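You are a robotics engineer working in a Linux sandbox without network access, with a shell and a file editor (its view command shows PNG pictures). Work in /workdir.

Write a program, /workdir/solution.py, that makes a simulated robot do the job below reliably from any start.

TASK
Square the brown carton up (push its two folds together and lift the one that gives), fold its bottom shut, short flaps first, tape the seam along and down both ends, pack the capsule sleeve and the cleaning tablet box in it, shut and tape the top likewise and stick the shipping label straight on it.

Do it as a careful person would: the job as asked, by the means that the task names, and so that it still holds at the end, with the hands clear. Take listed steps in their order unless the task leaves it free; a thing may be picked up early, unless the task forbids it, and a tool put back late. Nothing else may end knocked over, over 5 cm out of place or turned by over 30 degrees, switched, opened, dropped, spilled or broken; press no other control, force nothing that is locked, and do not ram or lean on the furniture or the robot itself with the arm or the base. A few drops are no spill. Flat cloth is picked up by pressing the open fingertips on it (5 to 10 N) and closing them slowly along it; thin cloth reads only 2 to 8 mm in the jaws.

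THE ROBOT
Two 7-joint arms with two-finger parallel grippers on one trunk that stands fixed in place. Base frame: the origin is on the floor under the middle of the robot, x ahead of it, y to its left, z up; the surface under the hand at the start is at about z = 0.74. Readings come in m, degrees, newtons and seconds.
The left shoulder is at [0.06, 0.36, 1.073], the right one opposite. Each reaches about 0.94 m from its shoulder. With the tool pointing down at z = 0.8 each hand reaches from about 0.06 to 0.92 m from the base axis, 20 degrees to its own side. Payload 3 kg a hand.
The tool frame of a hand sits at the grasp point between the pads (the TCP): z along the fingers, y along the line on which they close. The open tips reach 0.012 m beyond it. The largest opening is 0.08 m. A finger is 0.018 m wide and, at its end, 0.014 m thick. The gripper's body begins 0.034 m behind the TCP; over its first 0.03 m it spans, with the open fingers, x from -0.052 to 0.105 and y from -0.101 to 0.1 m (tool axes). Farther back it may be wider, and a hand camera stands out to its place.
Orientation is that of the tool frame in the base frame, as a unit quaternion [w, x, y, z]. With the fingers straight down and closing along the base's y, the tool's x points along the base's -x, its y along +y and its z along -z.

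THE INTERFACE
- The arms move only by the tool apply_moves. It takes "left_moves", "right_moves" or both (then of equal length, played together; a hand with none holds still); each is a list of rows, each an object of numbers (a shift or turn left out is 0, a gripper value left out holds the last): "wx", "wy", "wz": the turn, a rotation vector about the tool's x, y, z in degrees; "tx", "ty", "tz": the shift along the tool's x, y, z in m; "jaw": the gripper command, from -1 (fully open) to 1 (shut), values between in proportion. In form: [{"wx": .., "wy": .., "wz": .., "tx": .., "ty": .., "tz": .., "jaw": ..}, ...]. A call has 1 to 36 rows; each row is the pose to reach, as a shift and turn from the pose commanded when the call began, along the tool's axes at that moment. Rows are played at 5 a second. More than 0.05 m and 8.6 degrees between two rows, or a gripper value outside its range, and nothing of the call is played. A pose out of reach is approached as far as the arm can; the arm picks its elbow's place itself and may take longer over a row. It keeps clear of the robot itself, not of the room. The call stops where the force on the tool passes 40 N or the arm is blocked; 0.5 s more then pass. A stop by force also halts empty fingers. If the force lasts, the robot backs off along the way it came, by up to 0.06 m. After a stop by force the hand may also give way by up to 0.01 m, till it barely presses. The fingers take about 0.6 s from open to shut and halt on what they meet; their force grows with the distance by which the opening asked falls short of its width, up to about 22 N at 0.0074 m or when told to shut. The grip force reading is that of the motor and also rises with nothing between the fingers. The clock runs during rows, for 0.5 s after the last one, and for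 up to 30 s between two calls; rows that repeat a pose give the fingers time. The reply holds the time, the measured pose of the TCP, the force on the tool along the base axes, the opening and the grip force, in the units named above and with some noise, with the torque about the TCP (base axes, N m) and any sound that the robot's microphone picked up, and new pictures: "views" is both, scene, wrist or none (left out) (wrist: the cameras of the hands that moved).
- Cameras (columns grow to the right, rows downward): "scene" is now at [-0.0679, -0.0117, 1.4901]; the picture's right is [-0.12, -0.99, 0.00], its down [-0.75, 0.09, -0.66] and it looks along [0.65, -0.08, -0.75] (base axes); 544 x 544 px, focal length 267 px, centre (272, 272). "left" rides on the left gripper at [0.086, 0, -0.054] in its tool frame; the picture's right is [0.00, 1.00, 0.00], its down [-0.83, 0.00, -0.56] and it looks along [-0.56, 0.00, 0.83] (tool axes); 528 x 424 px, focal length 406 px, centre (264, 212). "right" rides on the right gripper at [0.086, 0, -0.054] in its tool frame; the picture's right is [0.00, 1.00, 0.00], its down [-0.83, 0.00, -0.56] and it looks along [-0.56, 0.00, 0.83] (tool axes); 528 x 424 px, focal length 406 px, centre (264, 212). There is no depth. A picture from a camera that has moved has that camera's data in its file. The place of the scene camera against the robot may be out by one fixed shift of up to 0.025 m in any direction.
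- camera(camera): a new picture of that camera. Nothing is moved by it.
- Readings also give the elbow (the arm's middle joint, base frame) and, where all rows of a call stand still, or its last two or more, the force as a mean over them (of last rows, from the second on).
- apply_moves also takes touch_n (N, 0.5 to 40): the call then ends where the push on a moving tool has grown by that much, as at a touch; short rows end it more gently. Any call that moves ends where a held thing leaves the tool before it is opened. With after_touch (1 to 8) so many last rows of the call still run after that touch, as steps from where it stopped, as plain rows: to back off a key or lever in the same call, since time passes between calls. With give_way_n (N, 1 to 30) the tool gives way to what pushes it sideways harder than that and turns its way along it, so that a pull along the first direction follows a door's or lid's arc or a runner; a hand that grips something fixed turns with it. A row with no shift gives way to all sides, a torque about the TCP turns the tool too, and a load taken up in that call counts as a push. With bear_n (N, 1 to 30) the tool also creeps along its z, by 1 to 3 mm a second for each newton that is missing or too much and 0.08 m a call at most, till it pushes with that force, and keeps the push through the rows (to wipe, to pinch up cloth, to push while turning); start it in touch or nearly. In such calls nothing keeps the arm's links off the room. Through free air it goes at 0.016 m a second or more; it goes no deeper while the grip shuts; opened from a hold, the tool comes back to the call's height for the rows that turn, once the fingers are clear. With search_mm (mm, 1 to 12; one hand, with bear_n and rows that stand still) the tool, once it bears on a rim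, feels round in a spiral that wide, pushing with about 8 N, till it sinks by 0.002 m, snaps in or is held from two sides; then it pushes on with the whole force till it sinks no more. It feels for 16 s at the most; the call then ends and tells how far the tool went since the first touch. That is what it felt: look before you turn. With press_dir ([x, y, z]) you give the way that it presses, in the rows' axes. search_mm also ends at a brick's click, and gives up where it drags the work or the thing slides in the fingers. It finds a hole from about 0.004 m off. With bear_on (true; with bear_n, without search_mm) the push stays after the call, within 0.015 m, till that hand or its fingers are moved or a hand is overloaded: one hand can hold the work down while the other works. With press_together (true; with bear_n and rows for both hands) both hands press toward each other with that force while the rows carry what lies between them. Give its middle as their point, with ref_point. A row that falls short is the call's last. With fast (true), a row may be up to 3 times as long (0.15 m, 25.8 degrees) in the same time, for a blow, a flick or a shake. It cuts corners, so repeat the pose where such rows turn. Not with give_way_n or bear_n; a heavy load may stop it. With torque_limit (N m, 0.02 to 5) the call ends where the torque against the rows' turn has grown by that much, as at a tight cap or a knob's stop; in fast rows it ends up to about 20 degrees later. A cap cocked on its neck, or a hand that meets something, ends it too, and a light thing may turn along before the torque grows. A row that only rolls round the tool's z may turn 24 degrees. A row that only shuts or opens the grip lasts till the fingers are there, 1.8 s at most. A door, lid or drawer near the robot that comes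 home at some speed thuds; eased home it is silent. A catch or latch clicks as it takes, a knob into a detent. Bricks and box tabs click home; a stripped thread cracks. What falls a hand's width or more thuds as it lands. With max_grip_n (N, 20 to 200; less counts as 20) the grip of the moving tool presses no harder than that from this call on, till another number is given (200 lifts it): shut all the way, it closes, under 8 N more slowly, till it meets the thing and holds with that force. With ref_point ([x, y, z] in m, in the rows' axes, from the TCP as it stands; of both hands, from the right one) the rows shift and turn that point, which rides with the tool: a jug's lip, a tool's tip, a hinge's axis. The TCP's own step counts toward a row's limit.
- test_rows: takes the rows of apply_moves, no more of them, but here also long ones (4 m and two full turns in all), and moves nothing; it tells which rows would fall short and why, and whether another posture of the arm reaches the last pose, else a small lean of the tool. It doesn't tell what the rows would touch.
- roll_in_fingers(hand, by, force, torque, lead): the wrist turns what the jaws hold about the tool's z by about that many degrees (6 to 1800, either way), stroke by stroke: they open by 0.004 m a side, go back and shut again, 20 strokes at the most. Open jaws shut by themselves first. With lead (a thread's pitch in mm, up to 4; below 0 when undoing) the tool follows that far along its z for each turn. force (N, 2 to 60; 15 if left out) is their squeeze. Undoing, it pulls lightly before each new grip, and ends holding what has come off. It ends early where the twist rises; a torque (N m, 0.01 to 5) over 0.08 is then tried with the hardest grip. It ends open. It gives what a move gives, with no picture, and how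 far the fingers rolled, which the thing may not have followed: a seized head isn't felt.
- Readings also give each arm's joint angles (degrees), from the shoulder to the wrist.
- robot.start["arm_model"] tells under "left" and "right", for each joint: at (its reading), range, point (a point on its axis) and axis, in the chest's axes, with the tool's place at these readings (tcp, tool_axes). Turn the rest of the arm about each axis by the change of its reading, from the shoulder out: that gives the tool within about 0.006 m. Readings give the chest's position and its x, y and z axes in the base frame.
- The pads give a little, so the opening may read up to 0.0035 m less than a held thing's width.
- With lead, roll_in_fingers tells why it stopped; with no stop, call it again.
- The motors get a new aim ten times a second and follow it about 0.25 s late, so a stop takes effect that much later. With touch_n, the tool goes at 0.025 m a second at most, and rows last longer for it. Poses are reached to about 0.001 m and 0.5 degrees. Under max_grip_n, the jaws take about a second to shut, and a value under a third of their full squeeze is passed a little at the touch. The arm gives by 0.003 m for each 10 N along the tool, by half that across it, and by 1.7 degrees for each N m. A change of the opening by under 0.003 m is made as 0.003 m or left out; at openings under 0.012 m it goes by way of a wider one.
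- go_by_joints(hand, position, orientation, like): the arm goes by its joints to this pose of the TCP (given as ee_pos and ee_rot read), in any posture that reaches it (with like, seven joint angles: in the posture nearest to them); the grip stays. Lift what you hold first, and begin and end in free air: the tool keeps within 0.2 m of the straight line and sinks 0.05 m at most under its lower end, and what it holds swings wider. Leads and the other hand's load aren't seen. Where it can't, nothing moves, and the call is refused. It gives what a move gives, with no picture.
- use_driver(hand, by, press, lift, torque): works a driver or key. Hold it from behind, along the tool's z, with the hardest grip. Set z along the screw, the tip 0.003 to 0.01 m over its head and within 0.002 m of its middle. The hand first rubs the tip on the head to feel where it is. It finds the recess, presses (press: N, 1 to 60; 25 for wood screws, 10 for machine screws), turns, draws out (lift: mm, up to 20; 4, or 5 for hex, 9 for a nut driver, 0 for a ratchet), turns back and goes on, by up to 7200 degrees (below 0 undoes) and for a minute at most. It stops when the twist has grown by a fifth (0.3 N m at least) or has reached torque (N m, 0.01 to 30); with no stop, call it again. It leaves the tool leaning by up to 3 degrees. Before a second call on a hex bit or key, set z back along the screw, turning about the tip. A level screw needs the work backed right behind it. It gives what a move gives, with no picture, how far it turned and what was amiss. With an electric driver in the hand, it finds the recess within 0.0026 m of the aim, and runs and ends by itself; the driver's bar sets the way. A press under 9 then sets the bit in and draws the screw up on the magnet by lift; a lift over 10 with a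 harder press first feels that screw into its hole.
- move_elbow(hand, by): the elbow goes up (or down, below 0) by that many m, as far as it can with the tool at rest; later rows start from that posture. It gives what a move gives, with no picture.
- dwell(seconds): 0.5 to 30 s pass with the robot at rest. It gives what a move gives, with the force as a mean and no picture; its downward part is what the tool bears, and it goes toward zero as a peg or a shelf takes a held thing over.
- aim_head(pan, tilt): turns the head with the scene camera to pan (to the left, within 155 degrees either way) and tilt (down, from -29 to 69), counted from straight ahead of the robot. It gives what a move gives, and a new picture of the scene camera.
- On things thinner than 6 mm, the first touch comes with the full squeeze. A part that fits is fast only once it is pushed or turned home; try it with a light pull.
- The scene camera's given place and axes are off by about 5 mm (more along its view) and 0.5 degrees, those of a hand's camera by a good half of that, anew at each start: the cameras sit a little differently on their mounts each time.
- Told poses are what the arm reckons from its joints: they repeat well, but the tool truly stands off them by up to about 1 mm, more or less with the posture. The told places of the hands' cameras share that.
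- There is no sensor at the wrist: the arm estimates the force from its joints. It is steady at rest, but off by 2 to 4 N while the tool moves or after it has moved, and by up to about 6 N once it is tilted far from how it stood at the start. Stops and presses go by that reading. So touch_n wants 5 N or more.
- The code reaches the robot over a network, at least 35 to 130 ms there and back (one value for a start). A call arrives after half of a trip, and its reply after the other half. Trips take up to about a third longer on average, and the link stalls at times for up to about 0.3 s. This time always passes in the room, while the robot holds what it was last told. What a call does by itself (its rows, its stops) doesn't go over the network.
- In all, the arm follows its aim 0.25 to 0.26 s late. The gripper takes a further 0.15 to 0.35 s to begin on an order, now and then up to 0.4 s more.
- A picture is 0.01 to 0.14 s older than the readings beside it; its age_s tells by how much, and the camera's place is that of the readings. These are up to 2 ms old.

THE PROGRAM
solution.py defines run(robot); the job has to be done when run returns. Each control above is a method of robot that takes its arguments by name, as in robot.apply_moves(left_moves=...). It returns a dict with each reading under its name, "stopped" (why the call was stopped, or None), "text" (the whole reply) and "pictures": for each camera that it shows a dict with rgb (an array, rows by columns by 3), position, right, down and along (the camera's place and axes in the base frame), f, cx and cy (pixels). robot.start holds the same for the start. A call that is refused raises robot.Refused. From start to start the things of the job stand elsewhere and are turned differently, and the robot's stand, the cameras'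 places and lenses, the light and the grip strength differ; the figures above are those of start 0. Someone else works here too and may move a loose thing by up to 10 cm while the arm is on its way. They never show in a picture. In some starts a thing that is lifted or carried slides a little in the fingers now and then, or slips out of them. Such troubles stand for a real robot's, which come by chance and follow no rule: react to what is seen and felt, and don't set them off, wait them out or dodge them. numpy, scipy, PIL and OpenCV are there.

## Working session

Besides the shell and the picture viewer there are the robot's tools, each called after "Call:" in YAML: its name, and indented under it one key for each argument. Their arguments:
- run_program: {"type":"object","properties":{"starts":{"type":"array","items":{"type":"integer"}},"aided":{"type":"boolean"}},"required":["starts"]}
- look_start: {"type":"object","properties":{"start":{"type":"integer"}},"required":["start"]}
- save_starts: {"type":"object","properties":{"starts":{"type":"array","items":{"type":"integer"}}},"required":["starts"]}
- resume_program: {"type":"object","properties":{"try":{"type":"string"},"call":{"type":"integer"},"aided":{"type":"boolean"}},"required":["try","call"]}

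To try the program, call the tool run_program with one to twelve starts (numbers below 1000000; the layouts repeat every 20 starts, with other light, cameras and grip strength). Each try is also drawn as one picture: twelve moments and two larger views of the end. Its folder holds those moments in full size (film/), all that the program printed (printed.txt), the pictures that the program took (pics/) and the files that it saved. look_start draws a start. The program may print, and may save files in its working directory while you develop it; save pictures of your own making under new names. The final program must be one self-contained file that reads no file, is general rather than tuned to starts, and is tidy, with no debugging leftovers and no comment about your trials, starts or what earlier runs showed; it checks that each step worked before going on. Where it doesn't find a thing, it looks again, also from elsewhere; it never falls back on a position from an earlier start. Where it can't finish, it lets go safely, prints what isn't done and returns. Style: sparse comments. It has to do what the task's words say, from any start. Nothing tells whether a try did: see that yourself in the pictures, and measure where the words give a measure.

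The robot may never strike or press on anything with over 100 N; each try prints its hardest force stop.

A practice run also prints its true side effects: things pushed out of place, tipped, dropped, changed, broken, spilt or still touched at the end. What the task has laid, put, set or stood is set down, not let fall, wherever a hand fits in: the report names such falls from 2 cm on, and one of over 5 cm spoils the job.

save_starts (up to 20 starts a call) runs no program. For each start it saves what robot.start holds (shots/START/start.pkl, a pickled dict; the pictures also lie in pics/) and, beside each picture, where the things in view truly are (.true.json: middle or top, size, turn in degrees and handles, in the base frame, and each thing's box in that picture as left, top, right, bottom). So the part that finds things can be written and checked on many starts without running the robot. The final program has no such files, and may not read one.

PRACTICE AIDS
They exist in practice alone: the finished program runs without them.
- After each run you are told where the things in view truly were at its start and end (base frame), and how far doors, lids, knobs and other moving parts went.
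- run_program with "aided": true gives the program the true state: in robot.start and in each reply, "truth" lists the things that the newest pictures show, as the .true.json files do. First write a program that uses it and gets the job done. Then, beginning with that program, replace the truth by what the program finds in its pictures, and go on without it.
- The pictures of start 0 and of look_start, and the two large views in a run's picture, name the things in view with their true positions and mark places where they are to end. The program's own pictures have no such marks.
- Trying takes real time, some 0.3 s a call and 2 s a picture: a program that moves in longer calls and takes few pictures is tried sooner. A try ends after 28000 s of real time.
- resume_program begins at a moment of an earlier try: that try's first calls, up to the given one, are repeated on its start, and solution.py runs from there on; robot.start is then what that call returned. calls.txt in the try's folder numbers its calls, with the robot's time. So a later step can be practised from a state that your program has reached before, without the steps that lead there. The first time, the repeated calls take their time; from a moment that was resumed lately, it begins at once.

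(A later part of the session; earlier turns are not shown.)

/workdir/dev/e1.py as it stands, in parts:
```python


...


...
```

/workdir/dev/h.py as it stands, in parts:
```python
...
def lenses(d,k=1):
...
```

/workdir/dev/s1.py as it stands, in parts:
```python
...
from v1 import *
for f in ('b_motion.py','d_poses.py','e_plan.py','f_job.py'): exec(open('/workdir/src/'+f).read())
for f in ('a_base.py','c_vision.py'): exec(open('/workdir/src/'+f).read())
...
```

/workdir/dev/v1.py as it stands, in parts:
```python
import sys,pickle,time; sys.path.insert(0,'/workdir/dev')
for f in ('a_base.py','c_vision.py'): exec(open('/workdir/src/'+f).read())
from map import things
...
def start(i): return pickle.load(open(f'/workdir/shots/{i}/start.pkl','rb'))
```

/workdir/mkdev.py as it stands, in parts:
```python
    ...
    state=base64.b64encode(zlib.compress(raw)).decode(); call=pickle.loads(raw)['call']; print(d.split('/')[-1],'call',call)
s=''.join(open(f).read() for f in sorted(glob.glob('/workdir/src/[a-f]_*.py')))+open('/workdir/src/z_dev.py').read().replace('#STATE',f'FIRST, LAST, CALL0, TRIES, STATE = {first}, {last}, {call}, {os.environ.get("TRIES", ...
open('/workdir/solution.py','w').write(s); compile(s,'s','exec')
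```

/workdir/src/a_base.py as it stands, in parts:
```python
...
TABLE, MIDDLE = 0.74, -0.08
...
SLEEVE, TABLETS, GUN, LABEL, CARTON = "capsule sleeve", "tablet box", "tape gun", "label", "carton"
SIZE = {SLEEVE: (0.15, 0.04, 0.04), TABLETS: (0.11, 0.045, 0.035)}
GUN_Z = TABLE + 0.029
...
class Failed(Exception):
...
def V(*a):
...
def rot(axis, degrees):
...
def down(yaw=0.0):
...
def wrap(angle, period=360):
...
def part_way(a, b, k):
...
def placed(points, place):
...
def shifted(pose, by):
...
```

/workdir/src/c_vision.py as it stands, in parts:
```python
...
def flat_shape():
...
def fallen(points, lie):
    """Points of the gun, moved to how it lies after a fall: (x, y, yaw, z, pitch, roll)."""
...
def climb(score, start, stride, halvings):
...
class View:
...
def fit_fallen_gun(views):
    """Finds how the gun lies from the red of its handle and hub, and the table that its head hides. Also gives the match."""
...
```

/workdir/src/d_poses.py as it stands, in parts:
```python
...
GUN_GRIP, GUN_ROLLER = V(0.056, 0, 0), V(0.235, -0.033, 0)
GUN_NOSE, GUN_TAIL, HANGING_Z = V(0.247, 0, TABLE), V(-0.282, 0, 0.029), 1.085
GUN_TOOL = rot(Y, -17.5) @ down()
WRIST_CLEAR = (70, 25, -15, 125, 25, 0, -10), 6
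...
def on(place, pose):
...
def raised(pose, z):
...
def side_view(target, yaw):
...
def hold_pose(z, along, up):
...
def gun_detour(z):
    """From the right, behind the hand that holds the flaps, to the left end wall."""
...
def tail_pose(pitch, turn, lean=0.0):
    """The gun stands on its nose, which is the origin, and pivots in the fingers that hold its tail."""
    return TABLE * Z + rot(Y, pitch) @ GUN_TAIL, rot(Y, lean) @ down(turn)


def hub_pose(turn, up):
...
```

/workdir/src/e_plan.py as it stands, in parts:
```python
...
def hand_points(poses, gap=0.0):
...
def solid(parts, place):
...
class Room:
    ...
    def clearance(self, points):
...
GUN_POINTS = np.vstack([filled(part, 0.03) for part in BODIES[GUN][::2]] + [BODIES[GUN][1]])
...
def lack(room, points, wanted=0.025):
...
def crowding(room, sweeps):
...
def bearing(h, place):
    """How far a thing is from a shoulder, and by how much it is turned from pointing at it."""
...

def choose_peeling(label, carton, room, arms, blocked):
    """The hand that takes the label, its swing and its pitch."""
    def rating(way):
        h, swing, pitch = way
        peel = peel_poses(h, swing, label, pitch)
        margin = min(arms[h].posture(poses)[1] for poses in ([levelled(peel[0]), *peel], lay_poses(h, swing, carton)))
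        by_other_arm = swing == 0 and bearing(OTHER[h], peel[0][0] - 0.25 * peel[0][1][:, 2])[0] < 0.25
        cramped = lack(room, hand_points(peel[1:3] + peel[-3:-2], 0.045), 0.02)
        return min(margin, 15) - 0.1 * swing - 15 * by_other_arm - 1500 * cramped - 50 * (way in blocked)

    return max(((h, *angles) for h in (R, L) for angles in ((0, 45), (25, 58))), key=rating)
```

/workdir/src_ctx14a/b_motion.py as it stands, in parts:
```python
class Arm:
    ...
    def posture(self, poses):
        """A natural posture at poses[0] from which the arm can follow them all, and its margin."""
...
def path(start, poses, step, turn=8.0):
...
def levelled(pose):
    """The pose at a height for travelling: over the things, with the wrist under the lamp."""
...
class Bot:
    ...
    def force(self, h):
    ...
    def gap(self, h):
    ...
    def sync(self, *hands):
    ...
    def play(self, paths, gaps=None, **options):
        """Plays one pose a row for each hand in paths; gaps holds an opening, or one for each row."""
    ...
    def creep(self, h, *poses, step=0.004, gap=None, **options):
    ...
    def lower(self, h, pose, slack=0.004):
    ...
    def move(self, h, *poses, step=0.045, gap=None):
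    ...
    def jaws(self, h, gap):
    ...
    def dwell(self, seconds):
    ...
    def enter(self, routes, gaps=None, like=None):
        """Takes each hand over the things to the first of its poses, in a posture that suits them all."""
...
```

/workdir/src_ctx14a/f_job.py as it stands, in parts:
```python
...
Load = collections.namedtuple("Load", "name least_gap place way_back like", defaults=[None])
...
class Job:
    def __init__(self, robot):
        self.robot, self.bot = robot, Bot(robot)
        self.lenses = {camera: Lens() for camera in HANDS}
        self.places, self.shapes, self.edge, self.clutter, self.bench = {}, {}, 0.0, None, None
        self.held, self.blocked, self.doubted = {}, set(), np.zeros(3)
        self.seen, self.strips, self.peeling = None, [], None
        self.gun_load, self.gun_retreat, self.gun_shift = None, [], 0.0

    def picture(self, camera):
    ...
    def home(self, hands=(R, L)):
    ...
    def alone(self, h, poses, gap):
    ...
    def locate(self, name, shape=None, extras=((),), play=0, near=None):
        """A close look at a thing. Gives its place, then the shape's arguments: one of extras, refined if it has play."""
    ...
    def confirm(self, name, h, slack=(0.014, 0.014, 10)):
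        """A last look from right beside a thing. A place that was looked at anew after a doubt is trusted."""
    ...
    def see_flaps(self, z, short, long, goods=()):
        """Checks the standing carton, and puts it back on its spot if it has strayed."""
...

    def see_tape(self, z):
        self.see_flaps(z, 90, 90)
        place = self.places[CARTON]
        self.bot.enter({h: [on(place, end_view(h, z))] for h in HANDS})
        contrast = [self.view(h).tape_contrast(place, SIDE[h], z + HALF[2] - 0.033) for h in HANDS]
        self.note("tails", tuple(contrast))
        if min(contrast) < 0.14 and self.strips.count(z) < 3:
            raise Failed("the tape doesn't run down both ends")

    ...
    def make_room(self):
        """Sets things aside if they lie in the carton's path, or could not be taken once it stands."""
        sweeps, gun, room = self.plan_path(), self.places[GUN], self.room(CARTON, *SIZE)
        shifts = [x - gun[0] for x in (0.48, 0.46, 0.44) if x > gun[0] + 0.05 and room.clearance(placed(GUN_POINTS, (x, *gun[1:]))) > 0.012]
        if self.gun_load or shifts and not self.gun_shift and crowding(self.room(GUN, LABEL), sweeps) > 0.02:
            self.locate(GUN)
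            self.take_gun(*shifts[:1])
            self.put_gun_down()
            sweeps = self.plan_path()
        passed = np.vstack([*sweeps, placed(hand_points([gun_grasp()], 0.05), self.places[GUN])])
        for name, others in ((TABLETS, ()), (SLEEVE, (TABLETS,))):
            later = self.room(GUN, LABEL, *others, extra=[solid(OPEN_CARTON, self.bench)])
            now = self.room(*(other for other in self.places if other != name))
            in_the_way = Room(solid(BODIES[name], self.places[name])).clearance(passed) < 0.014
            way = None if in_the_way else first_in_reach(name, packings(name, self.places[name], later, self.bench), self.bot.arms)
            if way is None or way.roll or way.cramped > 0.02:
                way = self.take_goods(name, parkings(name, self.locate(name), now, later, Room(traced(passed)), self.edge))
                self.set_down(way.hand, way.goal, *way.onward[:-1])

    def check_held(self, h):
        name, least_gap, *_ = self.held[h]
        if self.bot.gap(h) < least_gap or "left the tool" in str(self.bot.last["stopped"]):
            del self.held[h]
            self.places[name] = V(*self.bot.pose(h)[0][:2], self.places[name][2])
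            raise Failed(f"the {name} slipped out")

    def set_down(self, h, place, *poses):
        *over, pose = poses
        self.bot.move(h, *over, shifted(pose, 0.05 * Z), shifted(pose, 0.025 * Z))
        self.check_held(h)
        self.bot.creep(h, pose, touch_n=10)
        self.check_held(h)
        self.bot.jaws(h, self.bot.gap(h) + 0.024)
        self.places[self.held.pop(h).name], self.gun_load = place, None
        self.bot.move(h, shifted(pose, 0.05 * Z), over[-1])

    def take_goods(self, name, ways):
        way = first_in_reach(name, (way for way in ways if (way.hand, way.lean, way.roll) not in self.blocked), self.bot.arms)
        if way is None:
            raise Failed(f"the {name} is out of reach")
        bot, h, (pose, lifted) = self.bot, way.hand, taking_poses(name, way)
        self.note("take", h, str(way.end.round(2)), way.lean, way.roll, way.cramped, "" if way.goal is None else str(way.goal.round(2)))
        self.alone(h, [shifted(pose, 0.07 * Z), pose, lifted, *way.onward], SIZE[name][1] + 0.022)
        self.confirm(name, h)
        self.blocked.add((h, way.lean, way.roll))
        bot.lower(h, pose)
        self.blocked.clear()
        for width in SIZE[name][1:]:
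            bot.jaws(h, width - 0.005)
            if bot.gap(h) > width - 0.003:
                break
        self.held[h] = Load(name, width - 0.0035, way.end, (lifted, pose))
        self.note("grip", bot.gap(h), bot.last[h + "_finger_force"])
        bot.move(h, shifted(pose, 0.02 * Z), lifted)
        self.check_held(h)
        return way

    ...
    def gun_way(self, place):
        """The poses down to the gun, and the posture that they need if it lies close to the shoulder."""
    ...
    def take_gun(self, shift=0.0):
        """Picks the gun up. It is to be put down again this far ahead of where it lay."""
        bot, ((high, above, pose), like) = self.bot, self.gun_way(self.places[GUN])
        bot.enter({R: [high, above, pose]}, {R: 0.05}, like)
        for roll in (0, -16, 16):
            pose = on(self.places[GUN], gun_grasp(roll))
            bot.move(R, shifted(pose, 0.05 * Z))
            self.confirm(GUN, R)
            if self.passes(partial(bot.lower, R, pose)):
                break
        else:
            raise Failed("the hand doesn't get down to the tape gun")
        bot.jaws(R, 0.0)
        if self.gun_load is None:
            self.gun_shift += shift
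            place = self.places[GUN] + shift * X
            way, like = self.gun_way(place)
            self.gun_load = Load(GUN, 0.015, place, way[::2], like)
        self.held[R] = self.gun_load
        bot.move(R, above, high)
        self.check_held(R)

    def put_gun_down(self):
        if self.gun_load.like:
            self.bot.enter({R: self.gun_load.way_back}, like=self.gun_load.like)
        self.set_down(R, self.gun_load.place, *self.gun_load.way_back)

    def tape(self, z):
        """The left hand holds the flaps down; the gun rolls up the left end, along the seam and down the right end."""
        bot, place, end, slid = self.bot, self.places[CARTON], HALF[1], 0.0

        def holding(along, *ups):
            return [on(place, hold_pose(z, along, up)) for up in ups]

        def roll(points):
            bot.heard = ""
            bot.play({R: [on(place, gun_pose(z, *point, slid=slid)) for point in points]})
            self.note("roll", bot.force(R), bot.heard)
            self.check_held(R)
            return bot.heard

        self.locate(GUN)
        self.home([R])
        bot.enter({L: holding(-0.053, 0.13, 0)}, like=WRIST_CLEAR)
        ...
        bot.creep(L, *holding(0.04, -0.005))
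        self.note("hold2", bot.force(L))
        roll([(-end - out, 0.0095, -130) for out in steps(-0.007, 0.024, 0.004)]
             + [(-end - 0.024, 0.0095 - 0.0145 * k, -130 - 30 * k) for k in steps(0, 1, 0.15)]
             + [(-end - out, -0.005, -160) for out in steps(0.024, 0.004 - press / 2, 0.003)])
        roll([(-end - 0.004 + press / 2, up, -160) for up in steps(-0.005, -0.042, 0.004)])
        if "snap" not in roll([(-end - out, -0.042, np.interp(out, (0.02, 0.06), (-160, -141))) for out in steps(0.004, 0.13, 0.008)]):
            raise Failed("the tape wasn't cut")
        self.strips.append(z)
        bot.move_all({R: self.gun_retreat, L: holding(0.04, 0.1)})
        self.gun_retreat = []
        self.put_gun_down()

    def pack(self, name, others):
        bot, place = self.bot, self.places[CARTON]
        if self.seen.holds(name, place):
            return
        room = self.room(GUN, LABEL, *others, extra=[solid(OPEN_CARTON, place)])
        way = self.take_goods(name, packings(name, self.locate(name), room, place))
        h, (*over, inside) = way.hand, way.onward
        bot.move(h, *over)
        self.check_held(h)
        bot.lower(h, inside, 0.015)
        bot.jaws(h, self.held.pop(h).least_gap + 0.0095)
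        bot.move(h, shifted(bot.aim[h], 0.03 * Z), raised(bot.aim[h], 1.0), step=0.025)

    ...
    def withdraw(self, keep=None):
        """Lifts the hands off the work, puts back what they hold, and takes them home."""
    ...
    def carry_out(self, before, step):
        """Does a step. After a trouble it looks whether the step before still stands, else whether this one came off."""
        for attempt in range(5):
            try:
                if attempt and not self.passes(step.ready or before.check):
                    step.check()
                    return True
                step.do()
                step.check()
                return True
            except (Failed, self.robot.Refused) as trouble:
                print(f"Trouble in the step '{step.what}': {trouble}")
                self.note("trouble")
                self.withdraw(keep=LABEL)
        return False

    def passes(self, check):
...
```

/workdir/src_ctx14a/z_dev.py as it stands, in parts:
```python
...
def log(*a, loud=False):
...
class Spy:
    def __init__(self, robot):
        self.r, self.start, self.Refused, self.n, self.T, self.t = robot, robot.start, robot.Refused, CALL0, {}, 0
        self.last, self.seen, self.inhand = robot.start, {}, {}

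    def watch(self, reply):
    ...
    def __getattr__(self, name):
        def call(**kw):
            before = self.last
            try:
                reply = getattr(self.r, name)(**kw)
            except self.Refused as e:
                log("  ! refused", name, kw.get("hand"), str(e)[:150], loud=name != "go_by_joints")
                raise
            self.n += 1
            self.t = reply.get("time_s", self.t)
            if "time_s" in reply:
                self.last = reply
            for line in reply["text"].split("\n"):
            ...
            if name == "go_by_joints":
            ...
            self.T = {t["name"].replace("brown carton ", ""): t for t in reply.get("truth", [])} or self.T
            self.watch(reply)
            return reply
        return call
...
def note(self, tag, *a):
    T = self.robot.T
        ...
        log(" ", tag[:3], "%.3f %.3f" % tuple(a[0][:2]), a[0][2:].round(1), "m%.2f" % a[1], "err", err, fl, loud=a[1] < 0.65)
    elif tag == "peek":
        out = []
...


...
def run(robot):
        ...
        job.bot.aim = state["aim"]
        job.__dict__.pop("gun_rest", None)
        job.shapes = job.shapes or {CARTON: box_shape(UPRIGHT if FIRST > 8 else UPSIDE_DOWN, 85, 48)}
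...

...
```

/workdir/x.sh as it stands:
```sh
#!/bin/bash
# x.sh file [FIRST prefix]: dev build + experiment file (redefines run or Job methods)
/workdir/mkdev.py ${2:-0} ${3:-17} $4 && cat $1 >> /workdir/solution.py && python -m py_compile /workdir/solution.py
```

View /tmp/m.png

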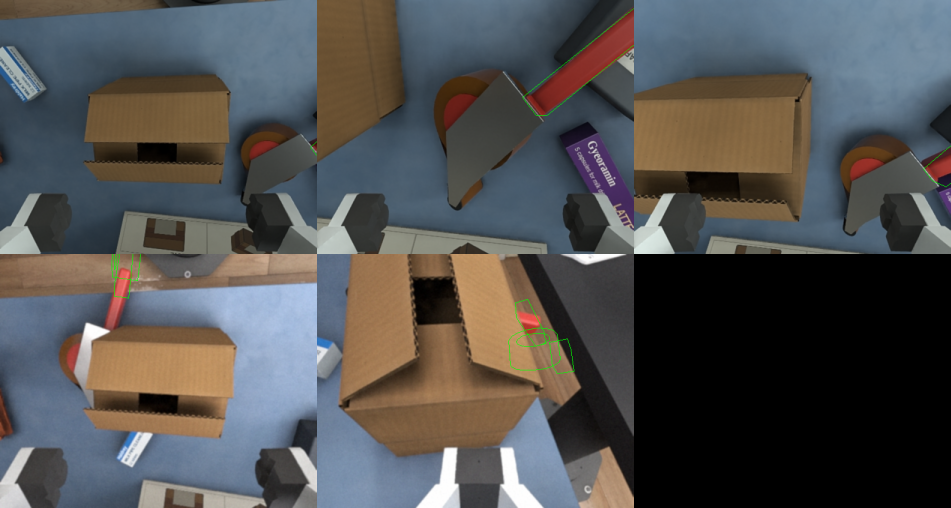

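```bash
cd /workdir && python - <<'E'
def sub(f,a,b,n=1):
    s=open(f).read(); assert s.count(a)>=1,(f,a); open(f,'w').write(s.replace(a,b) if n==0 else s.replace(a,b,n))
A,B,C,D,P,J=[f'src/{n}.py' for n in ('a_base','b_motion','c_vision','d_poses','e_plan','f_job')]
sub(D,'''GUN_NOSE, GUN_TAIL, HANGING_Z = V(0.247, 0, TABLE), V(-0.282, 0, 0.029), 1.085
''','''GUN_TAIL, GUN_HUB, GUN_NOSE, HANGING_Z = V(-0.035, 0, GUN_Z), V(0.13, 0.02, GUN_Z), V(0.247, 0, GUN_Z), 1.085
''')
sub(D,'''    return TABLE * Z + rot(Y, pitch) @ GUN_TAIL, rot(Y, lean) @ down(turn)
''','''    return rot(Y, pitch) @ (GUN_TAIL - GUN_NOSE) + (TABLE + 0.029 * np.cos(np.radians(pitch))) * Z, rot(Y, lean) @ down(turn)
''')
sub(P,'''def choose_peeling(''','''def out_of_bounds(point, edge):
    return max(0, bearing(R, point)[0] - 0.7) + max(0, edge + 0.08 - point[0])


def hanging_route(start, end, room, edge):
    """The places through which the gun is carried while it hangs by its tail: behind the carton, if that is in the way."""
    body = fallen(GUN_POINTS, (0, 0, 0, HANGING_Z + GUN_TAIL[0], 90, 0))

    def route(v):
        return np.array([start + (*v[:2], 0), v[2:5], v[5:], end])

    def cost(v):
        places = route(v)
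        sweeps = [placed(body, place) for a, b in zip(places, places[1:]) for place in np.linspace(a, b, 10)]
        return (crowding(room, sweeps) + sum(out_of_bounds(place, edge) for place in places) + 0.05 * np.hypot(*v[:2])
                + 0.01 * np.linalg.norm(np.diff(places[:, :2], axis=0), axis=1).sum())

    guesses = [(0, 0, 0.6, start[1], start[2], 0.6, end[1], yaw) for yaw in (start[2], end[2])]
    guesses.append((0, 0, 0.6, start[1], end[2], 0.6, end[1], end[2]))
    return route(max((climb(lambda v: -cost(v), v, (0.03, 0.03, *(0.03, 0.03, 20) * 2), 2) for v in guesses), key=lambda result: result[1])[0])


def rightings(lie, goals, room, edge):
    """Ways to raise the fallen gun by its tail till it hangs, carry it to a goal and lay it down on its plate."""
    yaw, pitch, over = lie[2], lie[4], 180 * (abs(wrap(lie[5])) > 90)
    nose = fallen(GUN_TAIL, lie) - on((0, 0, yaw), tail_pose(pitch, 0))[0]
    for goal in goals:
        end = V(*placed(GUN_NOSE, goal)[:2], yaw + over + wrap(goal[2] - yaw - over))
        route, ways = hanging_route(V(*nose[:2], yaw + over), end, room, edge), []
        for turn, lean in ((0, 0), (0, 20), (0, -10), (180, 0), (180, -20), (180, 10)):
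            rise = [shifted(on((0, 0, yaw), tail_pose(part_way(pitch, 90, k), turn, lean * (1 - k))), part_way(nose, (*route[0, :2], 0.02), k))
                    for k in np.linspace(0, 1, 8)]
            carry = [on(place, (HANGING_Z * Z, down(turn - over))) for place in route]
            lay = [on(end, tail_pose(a, turn - over, -a / 2)) for a in range(70, -1, -10)]
            ways.append((rise, carry + [raised(lay[0], HANGING_Z)], lay))
        yield from sorted(ways, key=lambda way: lack(room, hand_points(way[0], 0.045)))


def roomier(lie, room, edge):
    """A place nearby at which there is room for the hand at the gun's tail."""
    hand = hand_points([(fallen(GUN_TAIL, (0, 0, 0, *lie[3:])), down())], 0.045)
    body = fallen(GUN_POINTS, (0, 0, 0, *lie[3:]))

    def cost(place):
        return (crowding(room, [placed(hand, place), placed(body, place)]) + 0.02 * np.linalg.norm((place - lie[:3]) * (1, 1, 0.002))
                + sum(out_of_bounds(point, edge - 0.1 * (point is GUN_TAIL)) for point in placed(np.array([GUN_TAIL, GUN_HUB]), place)))

    return climb(lambda place: -cost(place), lie[:3], (0.02, 0.02, 10), 2)[0]


def choose_peeling(''')
sub(P,'''sum(out_of_bounds(point, edge - 0.1 * (point is GUN_TAIL)) for point in placed(np.array([GUN_TAIL, GUN_HUB]), place)))''',
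 '''out_of_bounds(placed(GUN_TAIL, place), edge - 0.1) + out_of_bounds(placed(GUN_HUB, place), edge))''')

sub(J,'''        self.places, self.shapes, self.edge, self.clutter, self.bench = {}, {}, 0.0, None, None
        self.held, self.blocked, self.doubted = {}, set(), np.zeros(3)
        self.seen, self.strips, self.peeling = None, [], None
''','''        self.places, self.shapes, self.edge, self.clutter, self.bench = {}, {CARTON: flat_shape()}, 0.0, None, None
        self.held, self.lost, self.blocked, self.doubted = {}, {}, set(), np.zeros(3)
        self.seen, self.strips, self.fresh_strip, self.peeling = None, [], False, None
''')
sub(J,'''        self.gun_load, self.gun_retreat, self.gun_shift = None, [], 0.0''','''        self.gun_retreat, self.gun_shift = [], 0.0''')
sub(J,'''    def see_tape(self, z):
''','''    def see_tape(self, z):
        self.fresh_strip = False
''')
sub(J,'''        if self.gun_load or shifts and not self.gun_shift and crowding''','''        if shifts and not self.gun_shift and crowding''')
sub(J,'''            self.take_gun(*shifts[:1])''','''            self.take_gun(shifts[0])''')
sub(J,'''        name, least_gap, *_ = self.held[h]
        if self.bot.gap(h) < least_gap or "left the tool" in str(self.bot.last["stopped"]):
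            del self.held[h]
            self.places[name] = V(*self.bot.pose(h)[0][:2], self.places[name][2])
''','''        name, least_gap, place, *_ = self.held[h]
        if self.bot.gap(h) < least_gap or "left the tool" in str(self.bot.last["stopped"]):
            del self.held[h]
            self.lost[name], self.places[name] = place, V(*self.bot.pose(h)[0][:2], self.places[name][2])
            self.bot.jaws(h, self.bot.gap(h) + 0.01)
''')
sub(J,'''        self.places[self.held.pop(h).name], self.gun_load = place, None''','''        self.places[self.held.pop(h).name] = place''')
sub(J,'''            bot.jaws(h, width - 0.005)
            if bot.gap(h) > width - 0.003:
                break
        self.held[h] = Load(name, width - 0.0035, way.end, (lifted, pose))''','''            opening = width - (0.002 if way.roll else 0.0045)
            bot.jaws(h, opening)
            if bot.gap(h) > opening + 0.0008:
                break
        self.held[h] = Load(name, opening + 0.0008, way.end, (lifted, pose))''')
sub(J,'''least_gap + 0.0095)
''','''least_gap + 0.0097)
        self.places[name] = place
''')
a=open(J).read(); i=a.index('        bot.enter({R: [high, above, pose]}, {R: 0.05}, like)'); j=a.index('    def tape(self, z):')
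a=a[:i]+'''        bot.enter({R: [high, above, pose]}, {R: 0.05}, like)
        bot.move(R, above)
        self.confirm(GUN, R)
        bot.lower(R, pose)
        bot.jaws(R, 0.0)
        self.gun_shift += shift
        place = self.places[GUN] + shift * X
        way, like = self.gun_way(place)
        self.held[R] = Load(GUN, 0.015, place, way[::2], like)
        bot.move(R, above, high)
        self.check_held(R)

    def put_back(self, h):
        *_, place, way_back, like = self.held[h]
        if like:
            self.bot.enter({h: way_back}, like=like)
        self.set_down(h, place, *way_back)

    def find_fallen_gun(self):
        """Looks at it from all sides: where it was last, and then all over the table."""
        spots = [self.places[GUN], (0.55, -0.35), (0.5, 0.15), (0.6, -0.1)]
        for _ in range(5):
            target, views = V(*spots.pop(0)[:2], GUN_Z), []
            for yaw in (0, 70, -70, 180):
                pose = side_view(target, yaw)
                h = L if pose[0][1] > MIDDLE else R
                if self.bot.arms[h].posture([levelled(pose), pose])[1] > 4 and self.passes(partial(self.alone, h, [pose], 0.08)):
                    views.append(View(self.picture(h), self.lenses[h]))
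            lie, match = fit_fallen_gun(views) if len(views) > 1 else (None, 0.0)
            self.note("fallen", lie, match, views)
            if match > 0.3:
                spots.insert(0, fallen(V(0.06, 0, GUN_Z), lie))
                if match > 0.55 and np.linalg.norm((spots[0] - target)[:2]) < 0.12:
                    self.places[GUN] = spots[0]
                    return lie
            spots.append(target)
        raise Failed("the tape gun wasn't found")

    def slide_gun(self, lie, goal, room):
        """Two fingertips bear on the gun's head and push it over the table."""
        bot, (start, end) = self.bot, (V(*fallen(GUN_HUB, (*place, *lie[3:]))[:2], place[2]) for place in (lie[:3], goal))
        ways = [[on(start, hub_pose(turn, 0.06)), *(on(place, hub_pose(turn, -0.006)) for place in (start, end))] for turn in (90, -90, 0, 180)]
        above, first, last = max(ways, key=lambda way: min(10, bot.arms[R].posture(way)[1]) - 1000 * lack(room, hand_points(way, 0.07)))
        self.alone(R, [above, first, last], 0.07)
        bot.creep(R, first, touch_n=7)
        bot.play({R: path(bot.aim[R], [raised(last, bot.aim[R][0][2])], 0.006, 2)}, bear_n=12)
        bot.sync(R)
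        bot.move(R, shifted(bot.aim[R], 0.06 * Z))

    def right_gun(self, lie, place, room):
        bot, goals = self.bot, [V(x, *place[1:]) for x in (place[0], 0.44, 0.47) if x >= max(place[0], 0.41)]
        for rise, carry, lay in rightings(lie, goals, room, self.edge):
            poses = [shifted(rise[0], 0.06 * Z), *rise, *carry, *lay]
            if room.clearance(hand_points(rise[:1])) > 0 and bot.arms[R].posture([levelled(poses[0]), *poses])[1] > 3:
                break
        else:
            raise Failed("the tape gun's tail is out of reach")
        self.alone(R, poses, 0.045)
        bot.lower(R, rise[0])
        bot.jaws(R, 0.0)
        for poses in (rise, carry, lay):
            if bot.gap(R) < 0.015:
                raise Failed("the tape gun slipped out")
            bot.creep(R, *poses, step=0.02)
            self.note("righting", bot.gap(R), bot.force(R))
        bot.jaws(R, 0.045)
        bot.move(R, shifted(lay[-1], 0.06 * Z))

    def fetch_gun(self, place):
        """Brings a gun that has slipped out back to its place."""
        room = self.room(LABEL, *SIZE, extra=[solid(self.shapes[CARTON], self.places[CARTON])])
        for _ in range(7):
            lie = self.find_fallen_gun()
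            off = wrap(place - lie[:3])
            if np.all(abs(V(*off, *wrap(lie[4:]))) < (0.15, 0.15, 50, 8, 20)):
                if np.all(abs(off) < (0.018, 0.018, 8)):
                    self.places[GUN] = lie[:3]
                    return
                self.slide_gun(lie, lie[:3] + off, room)
            elif not self.passes(partial(self.right_gun, lie, place, room)):
                self.slide_gun(lie, roomier(lie, room, self.edge), room)
        raise Failed("the tape gun isn't back in its place")

    def recover(self):
        for name, place in list(self.lost.items()):
            self.fetch_gun(place) if name == GUN else self.locate(name)
            del self.lost[name]

'''+a[j:]
a=a.replace('self.put_gun_down()','self.put_back(R)')
open(J,'w').write(a)
sub(J,'''        self.locate(GUN)
        self.home([R])''','''        if self.fresh_strip:
            return
        self.locate(GUN)
        self.home([R])''')
sub(J,'''        self.strips.append(z)
''','''        self.strips.append(z)
        self.fresh_strip = True
''')
sub(J,'''                if attempt and not self.passes(step.ready''','''                self.recover()
                if attempt and not self.passes(step.ready''')
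Z_='src/z_dev.py'
sub(Z_,'''        job.__dict__.pop("gun_rest", None)''','''        job.__dict__.pop("gun_load", None)''')
sub(Z_,'''    elif tag == "peek":''','''    elif tag == "fallen":
        t = T.get("red tape gun")
        log("  fallen", self.robot.n, "-" if a[0] is None else "%.3f %.3f %.0f z%.3f p%.0f r%.0f" % (*a[0][:2], wrap(a[0][2]), a[0][3], *wrap(a[0][4:])), "m%.2f" % a[1], len(a[2]),
            "| true", t and "%.3f %.3f %.0f z%.3f tilt %s" % (*t["handles"][0][:2], t["yaw"], t["handles"][0][2], t.get("tilt")))
        pickle.dump(([(np.uint8(np.clip(self.robot.shots[-len(a[2]) + i][1]["rgb"], 0, 255)), self.robot.shots[-len(a[2]) + i][0], {k: v for k, v in self.robot.shots[-len(a[2]) + i][1].items() if k != "rgb"}) for i in range(len(a[2]))],
                     t, a[0], {c: l.__dict__ for c, l in self.lenses.items()}), open(f"fallen{self.robot.n}.pkl", "wb"))
    elif tag == "peek":''')
sub(Z_,'''        self.last, self.seen, self.inhand = robot.start, {}, {}''','''        self.last, self.seen, self.inhand, self.shots = robot.start, {}, {}, []''')
sub(Z_,'''            self.watch(reply)
''','''            self.shots = self.shots[-5:] + list(reply.get("pictures", {}).items())
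            self.watch(reply)
''')
E
cat > dev/drop.py <<'E'


def drops(self, z):
    """practice only: let the gun go at a row of the detour, then fetch it"""
    bot = self.bot
    for row in ROWS:
        place = self.places[CARTON]
        holding = lambda along, *ups: [on(place, hold_pose(z, along, up)) for up in ups]
        self.locate(GUN)
        self.home([R])
        bot.enter({L: holding(-0.053, 0.13, 0)}, like=WRIST_CLEAR)
        bot.move(L, *holding(-0.053, 0.055), gap=0.08)
        bot.creep(L, *holding(-0.053, 0.02))
        bot.creep(L, *holding(-0.053, -0.004), gap=0.06)
        self.take_gun()
        detour = [on(place, pose) for pose in gun_detour(z)]
        self.gun_retreat = detour[-2::-1]
        rows = [bot.aim[R]] + path(bot.aim[R], detour, 0.045)
        part = rows[:row + 4] + rows[row:][-1:] * max(0, row + 4 - len(rows))
        bot.play({R: part}, {R: [0.0] * (len(part) - 4) + [0.03] * 4})
        bot.dwell(1)
        self.picture("scene")
        t = self.robot.T.get("red tape gun")
        log("DROP", row, "of", len(rows), bot.pose(R)[0], t and (t["handles"][0], t["centre"], t["yaw"], t.get("tilt")), loud=True)
        self.held[R] = self.held[R]._replace(least_gap=1)
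        self.withdraw()
        t0 = self.robot.t
        for attempt in range(2):
            try:
                self.recover()
                break
            except (Failed, self.robot.Refused) as e:
                log("  FAILED", e, loud=True)
                self.note("trouble")
                self.withdraw()
        else:
            return
        log("  fetched in %.0f s" % (self.robot.t - t0))
        self.see_flaps(z, 85, 50)


Job.tape = drops
Job.see_tape = lambda self, z: None
E
(cat dev/drop.py; echo "ROWS = (0, 8, 14)") > dev/e1.py; ./x.sh dev/e1.py 6 7 125_start2019
```

```text
125_start2019 call 106
```

```bash
cd /workdir && ls && wc -l src/*.py && cat dev/drop.py && cat dev/e1.py | tail -5 && cat x.sh
```

```text
__pycache__
b.sh
dev
final_v2.py
log.txt
mk.sh
mkdev.py
mkfinal.py
pics
runs
shots
solution.py
src
src_ctx10a
src_ctx11a
src_ctx12a
src_ctx13a
src_ctx14a
src_ctx9a
start0
x.sh
   95 src/a_base.py
  212 src/b_motion.py
  300 src/c_vision.py
  175 src/d_poses.py
  290 src/e_plan.py
  583 src/f_job.py
    9 src/g_run.py
  173 src/z_dev.py
 1837 total


def drops(self, z):
    """practice only: let the gun go at a row of the detour, then fetch it"""
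    bot = self.bot
    for row in ROWS:
        place = self.places[CARTON]
        holding = lambda along, *ups: [on(place, hold_pose(z, along, up)) for up in ups]
        self.locate(GUN)
        self.home([R])
        bot.enter({L: holding(-0.053, 0.13, 0)}, like=WRIST_CLEAR)
        bot.move(L, *holding(-0.053, 0.055), gap=0.08)
        bot.creep(L, *holding(-0.053, 0.02))
        bot.creep(L, *holding(-0.053, -0.004), gap=0.06)
        self.take_gun()
        detour = [on(place, pose) for pose in gun_detour(z)]
        self.gun_retreat = detour[-2::-1]
        rows = [bot.aim[R]] + path(bot.aim[R], detour, 0.045)
        part = rows[:row + 4] + rows[row:][-1:] * max(0, row + 4 - len(rows))
        bot.play({R: part}, {R: [0.0] * (len(part) - 4) + [0.03] * 4})
        bot.dwell(1)
        self.picture("scene")
        t = self.robot.T.get("red tape gun")
        log("DROP", row, "of", len(rows), bot.pose(R)[0], t and (t["handles"][0], t["centre"], t["yaw"], t.get("tilt")), loud=True)
        self.held[R] = self.held[R]._replace(least_gap=1)
        self.withdraw()
        t0 = self.robot.t
        for attempt in range(2):
            try:
                self.recover()
                break
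            except (Failed, self.robot.Refused) as e:
                log("  FAILED", e, loud=True)
                self.note("trouble")
                self.withdraw()
        else:
            return
        log("  fetched in %.0f s" % (self.robot.t - t0))
        self.see_flaps(z, 85, 50)


Job.tape = drops
Job.see_tape = lambda self, z: None


Job.tape = drops
Job.see_tape = lambda self, z: None
ROWS = (0, 8, 14)
#!/bin/bash
# x.sh file [FIRST prefix]: dev build + experiment file (redefines run or Job methods)
/workdir/mkdev.py ${2:-0} ${3:-17} $4 && cat $1 >> /workdir/solution.py && python -m py_compile /workdir/solution.py
```

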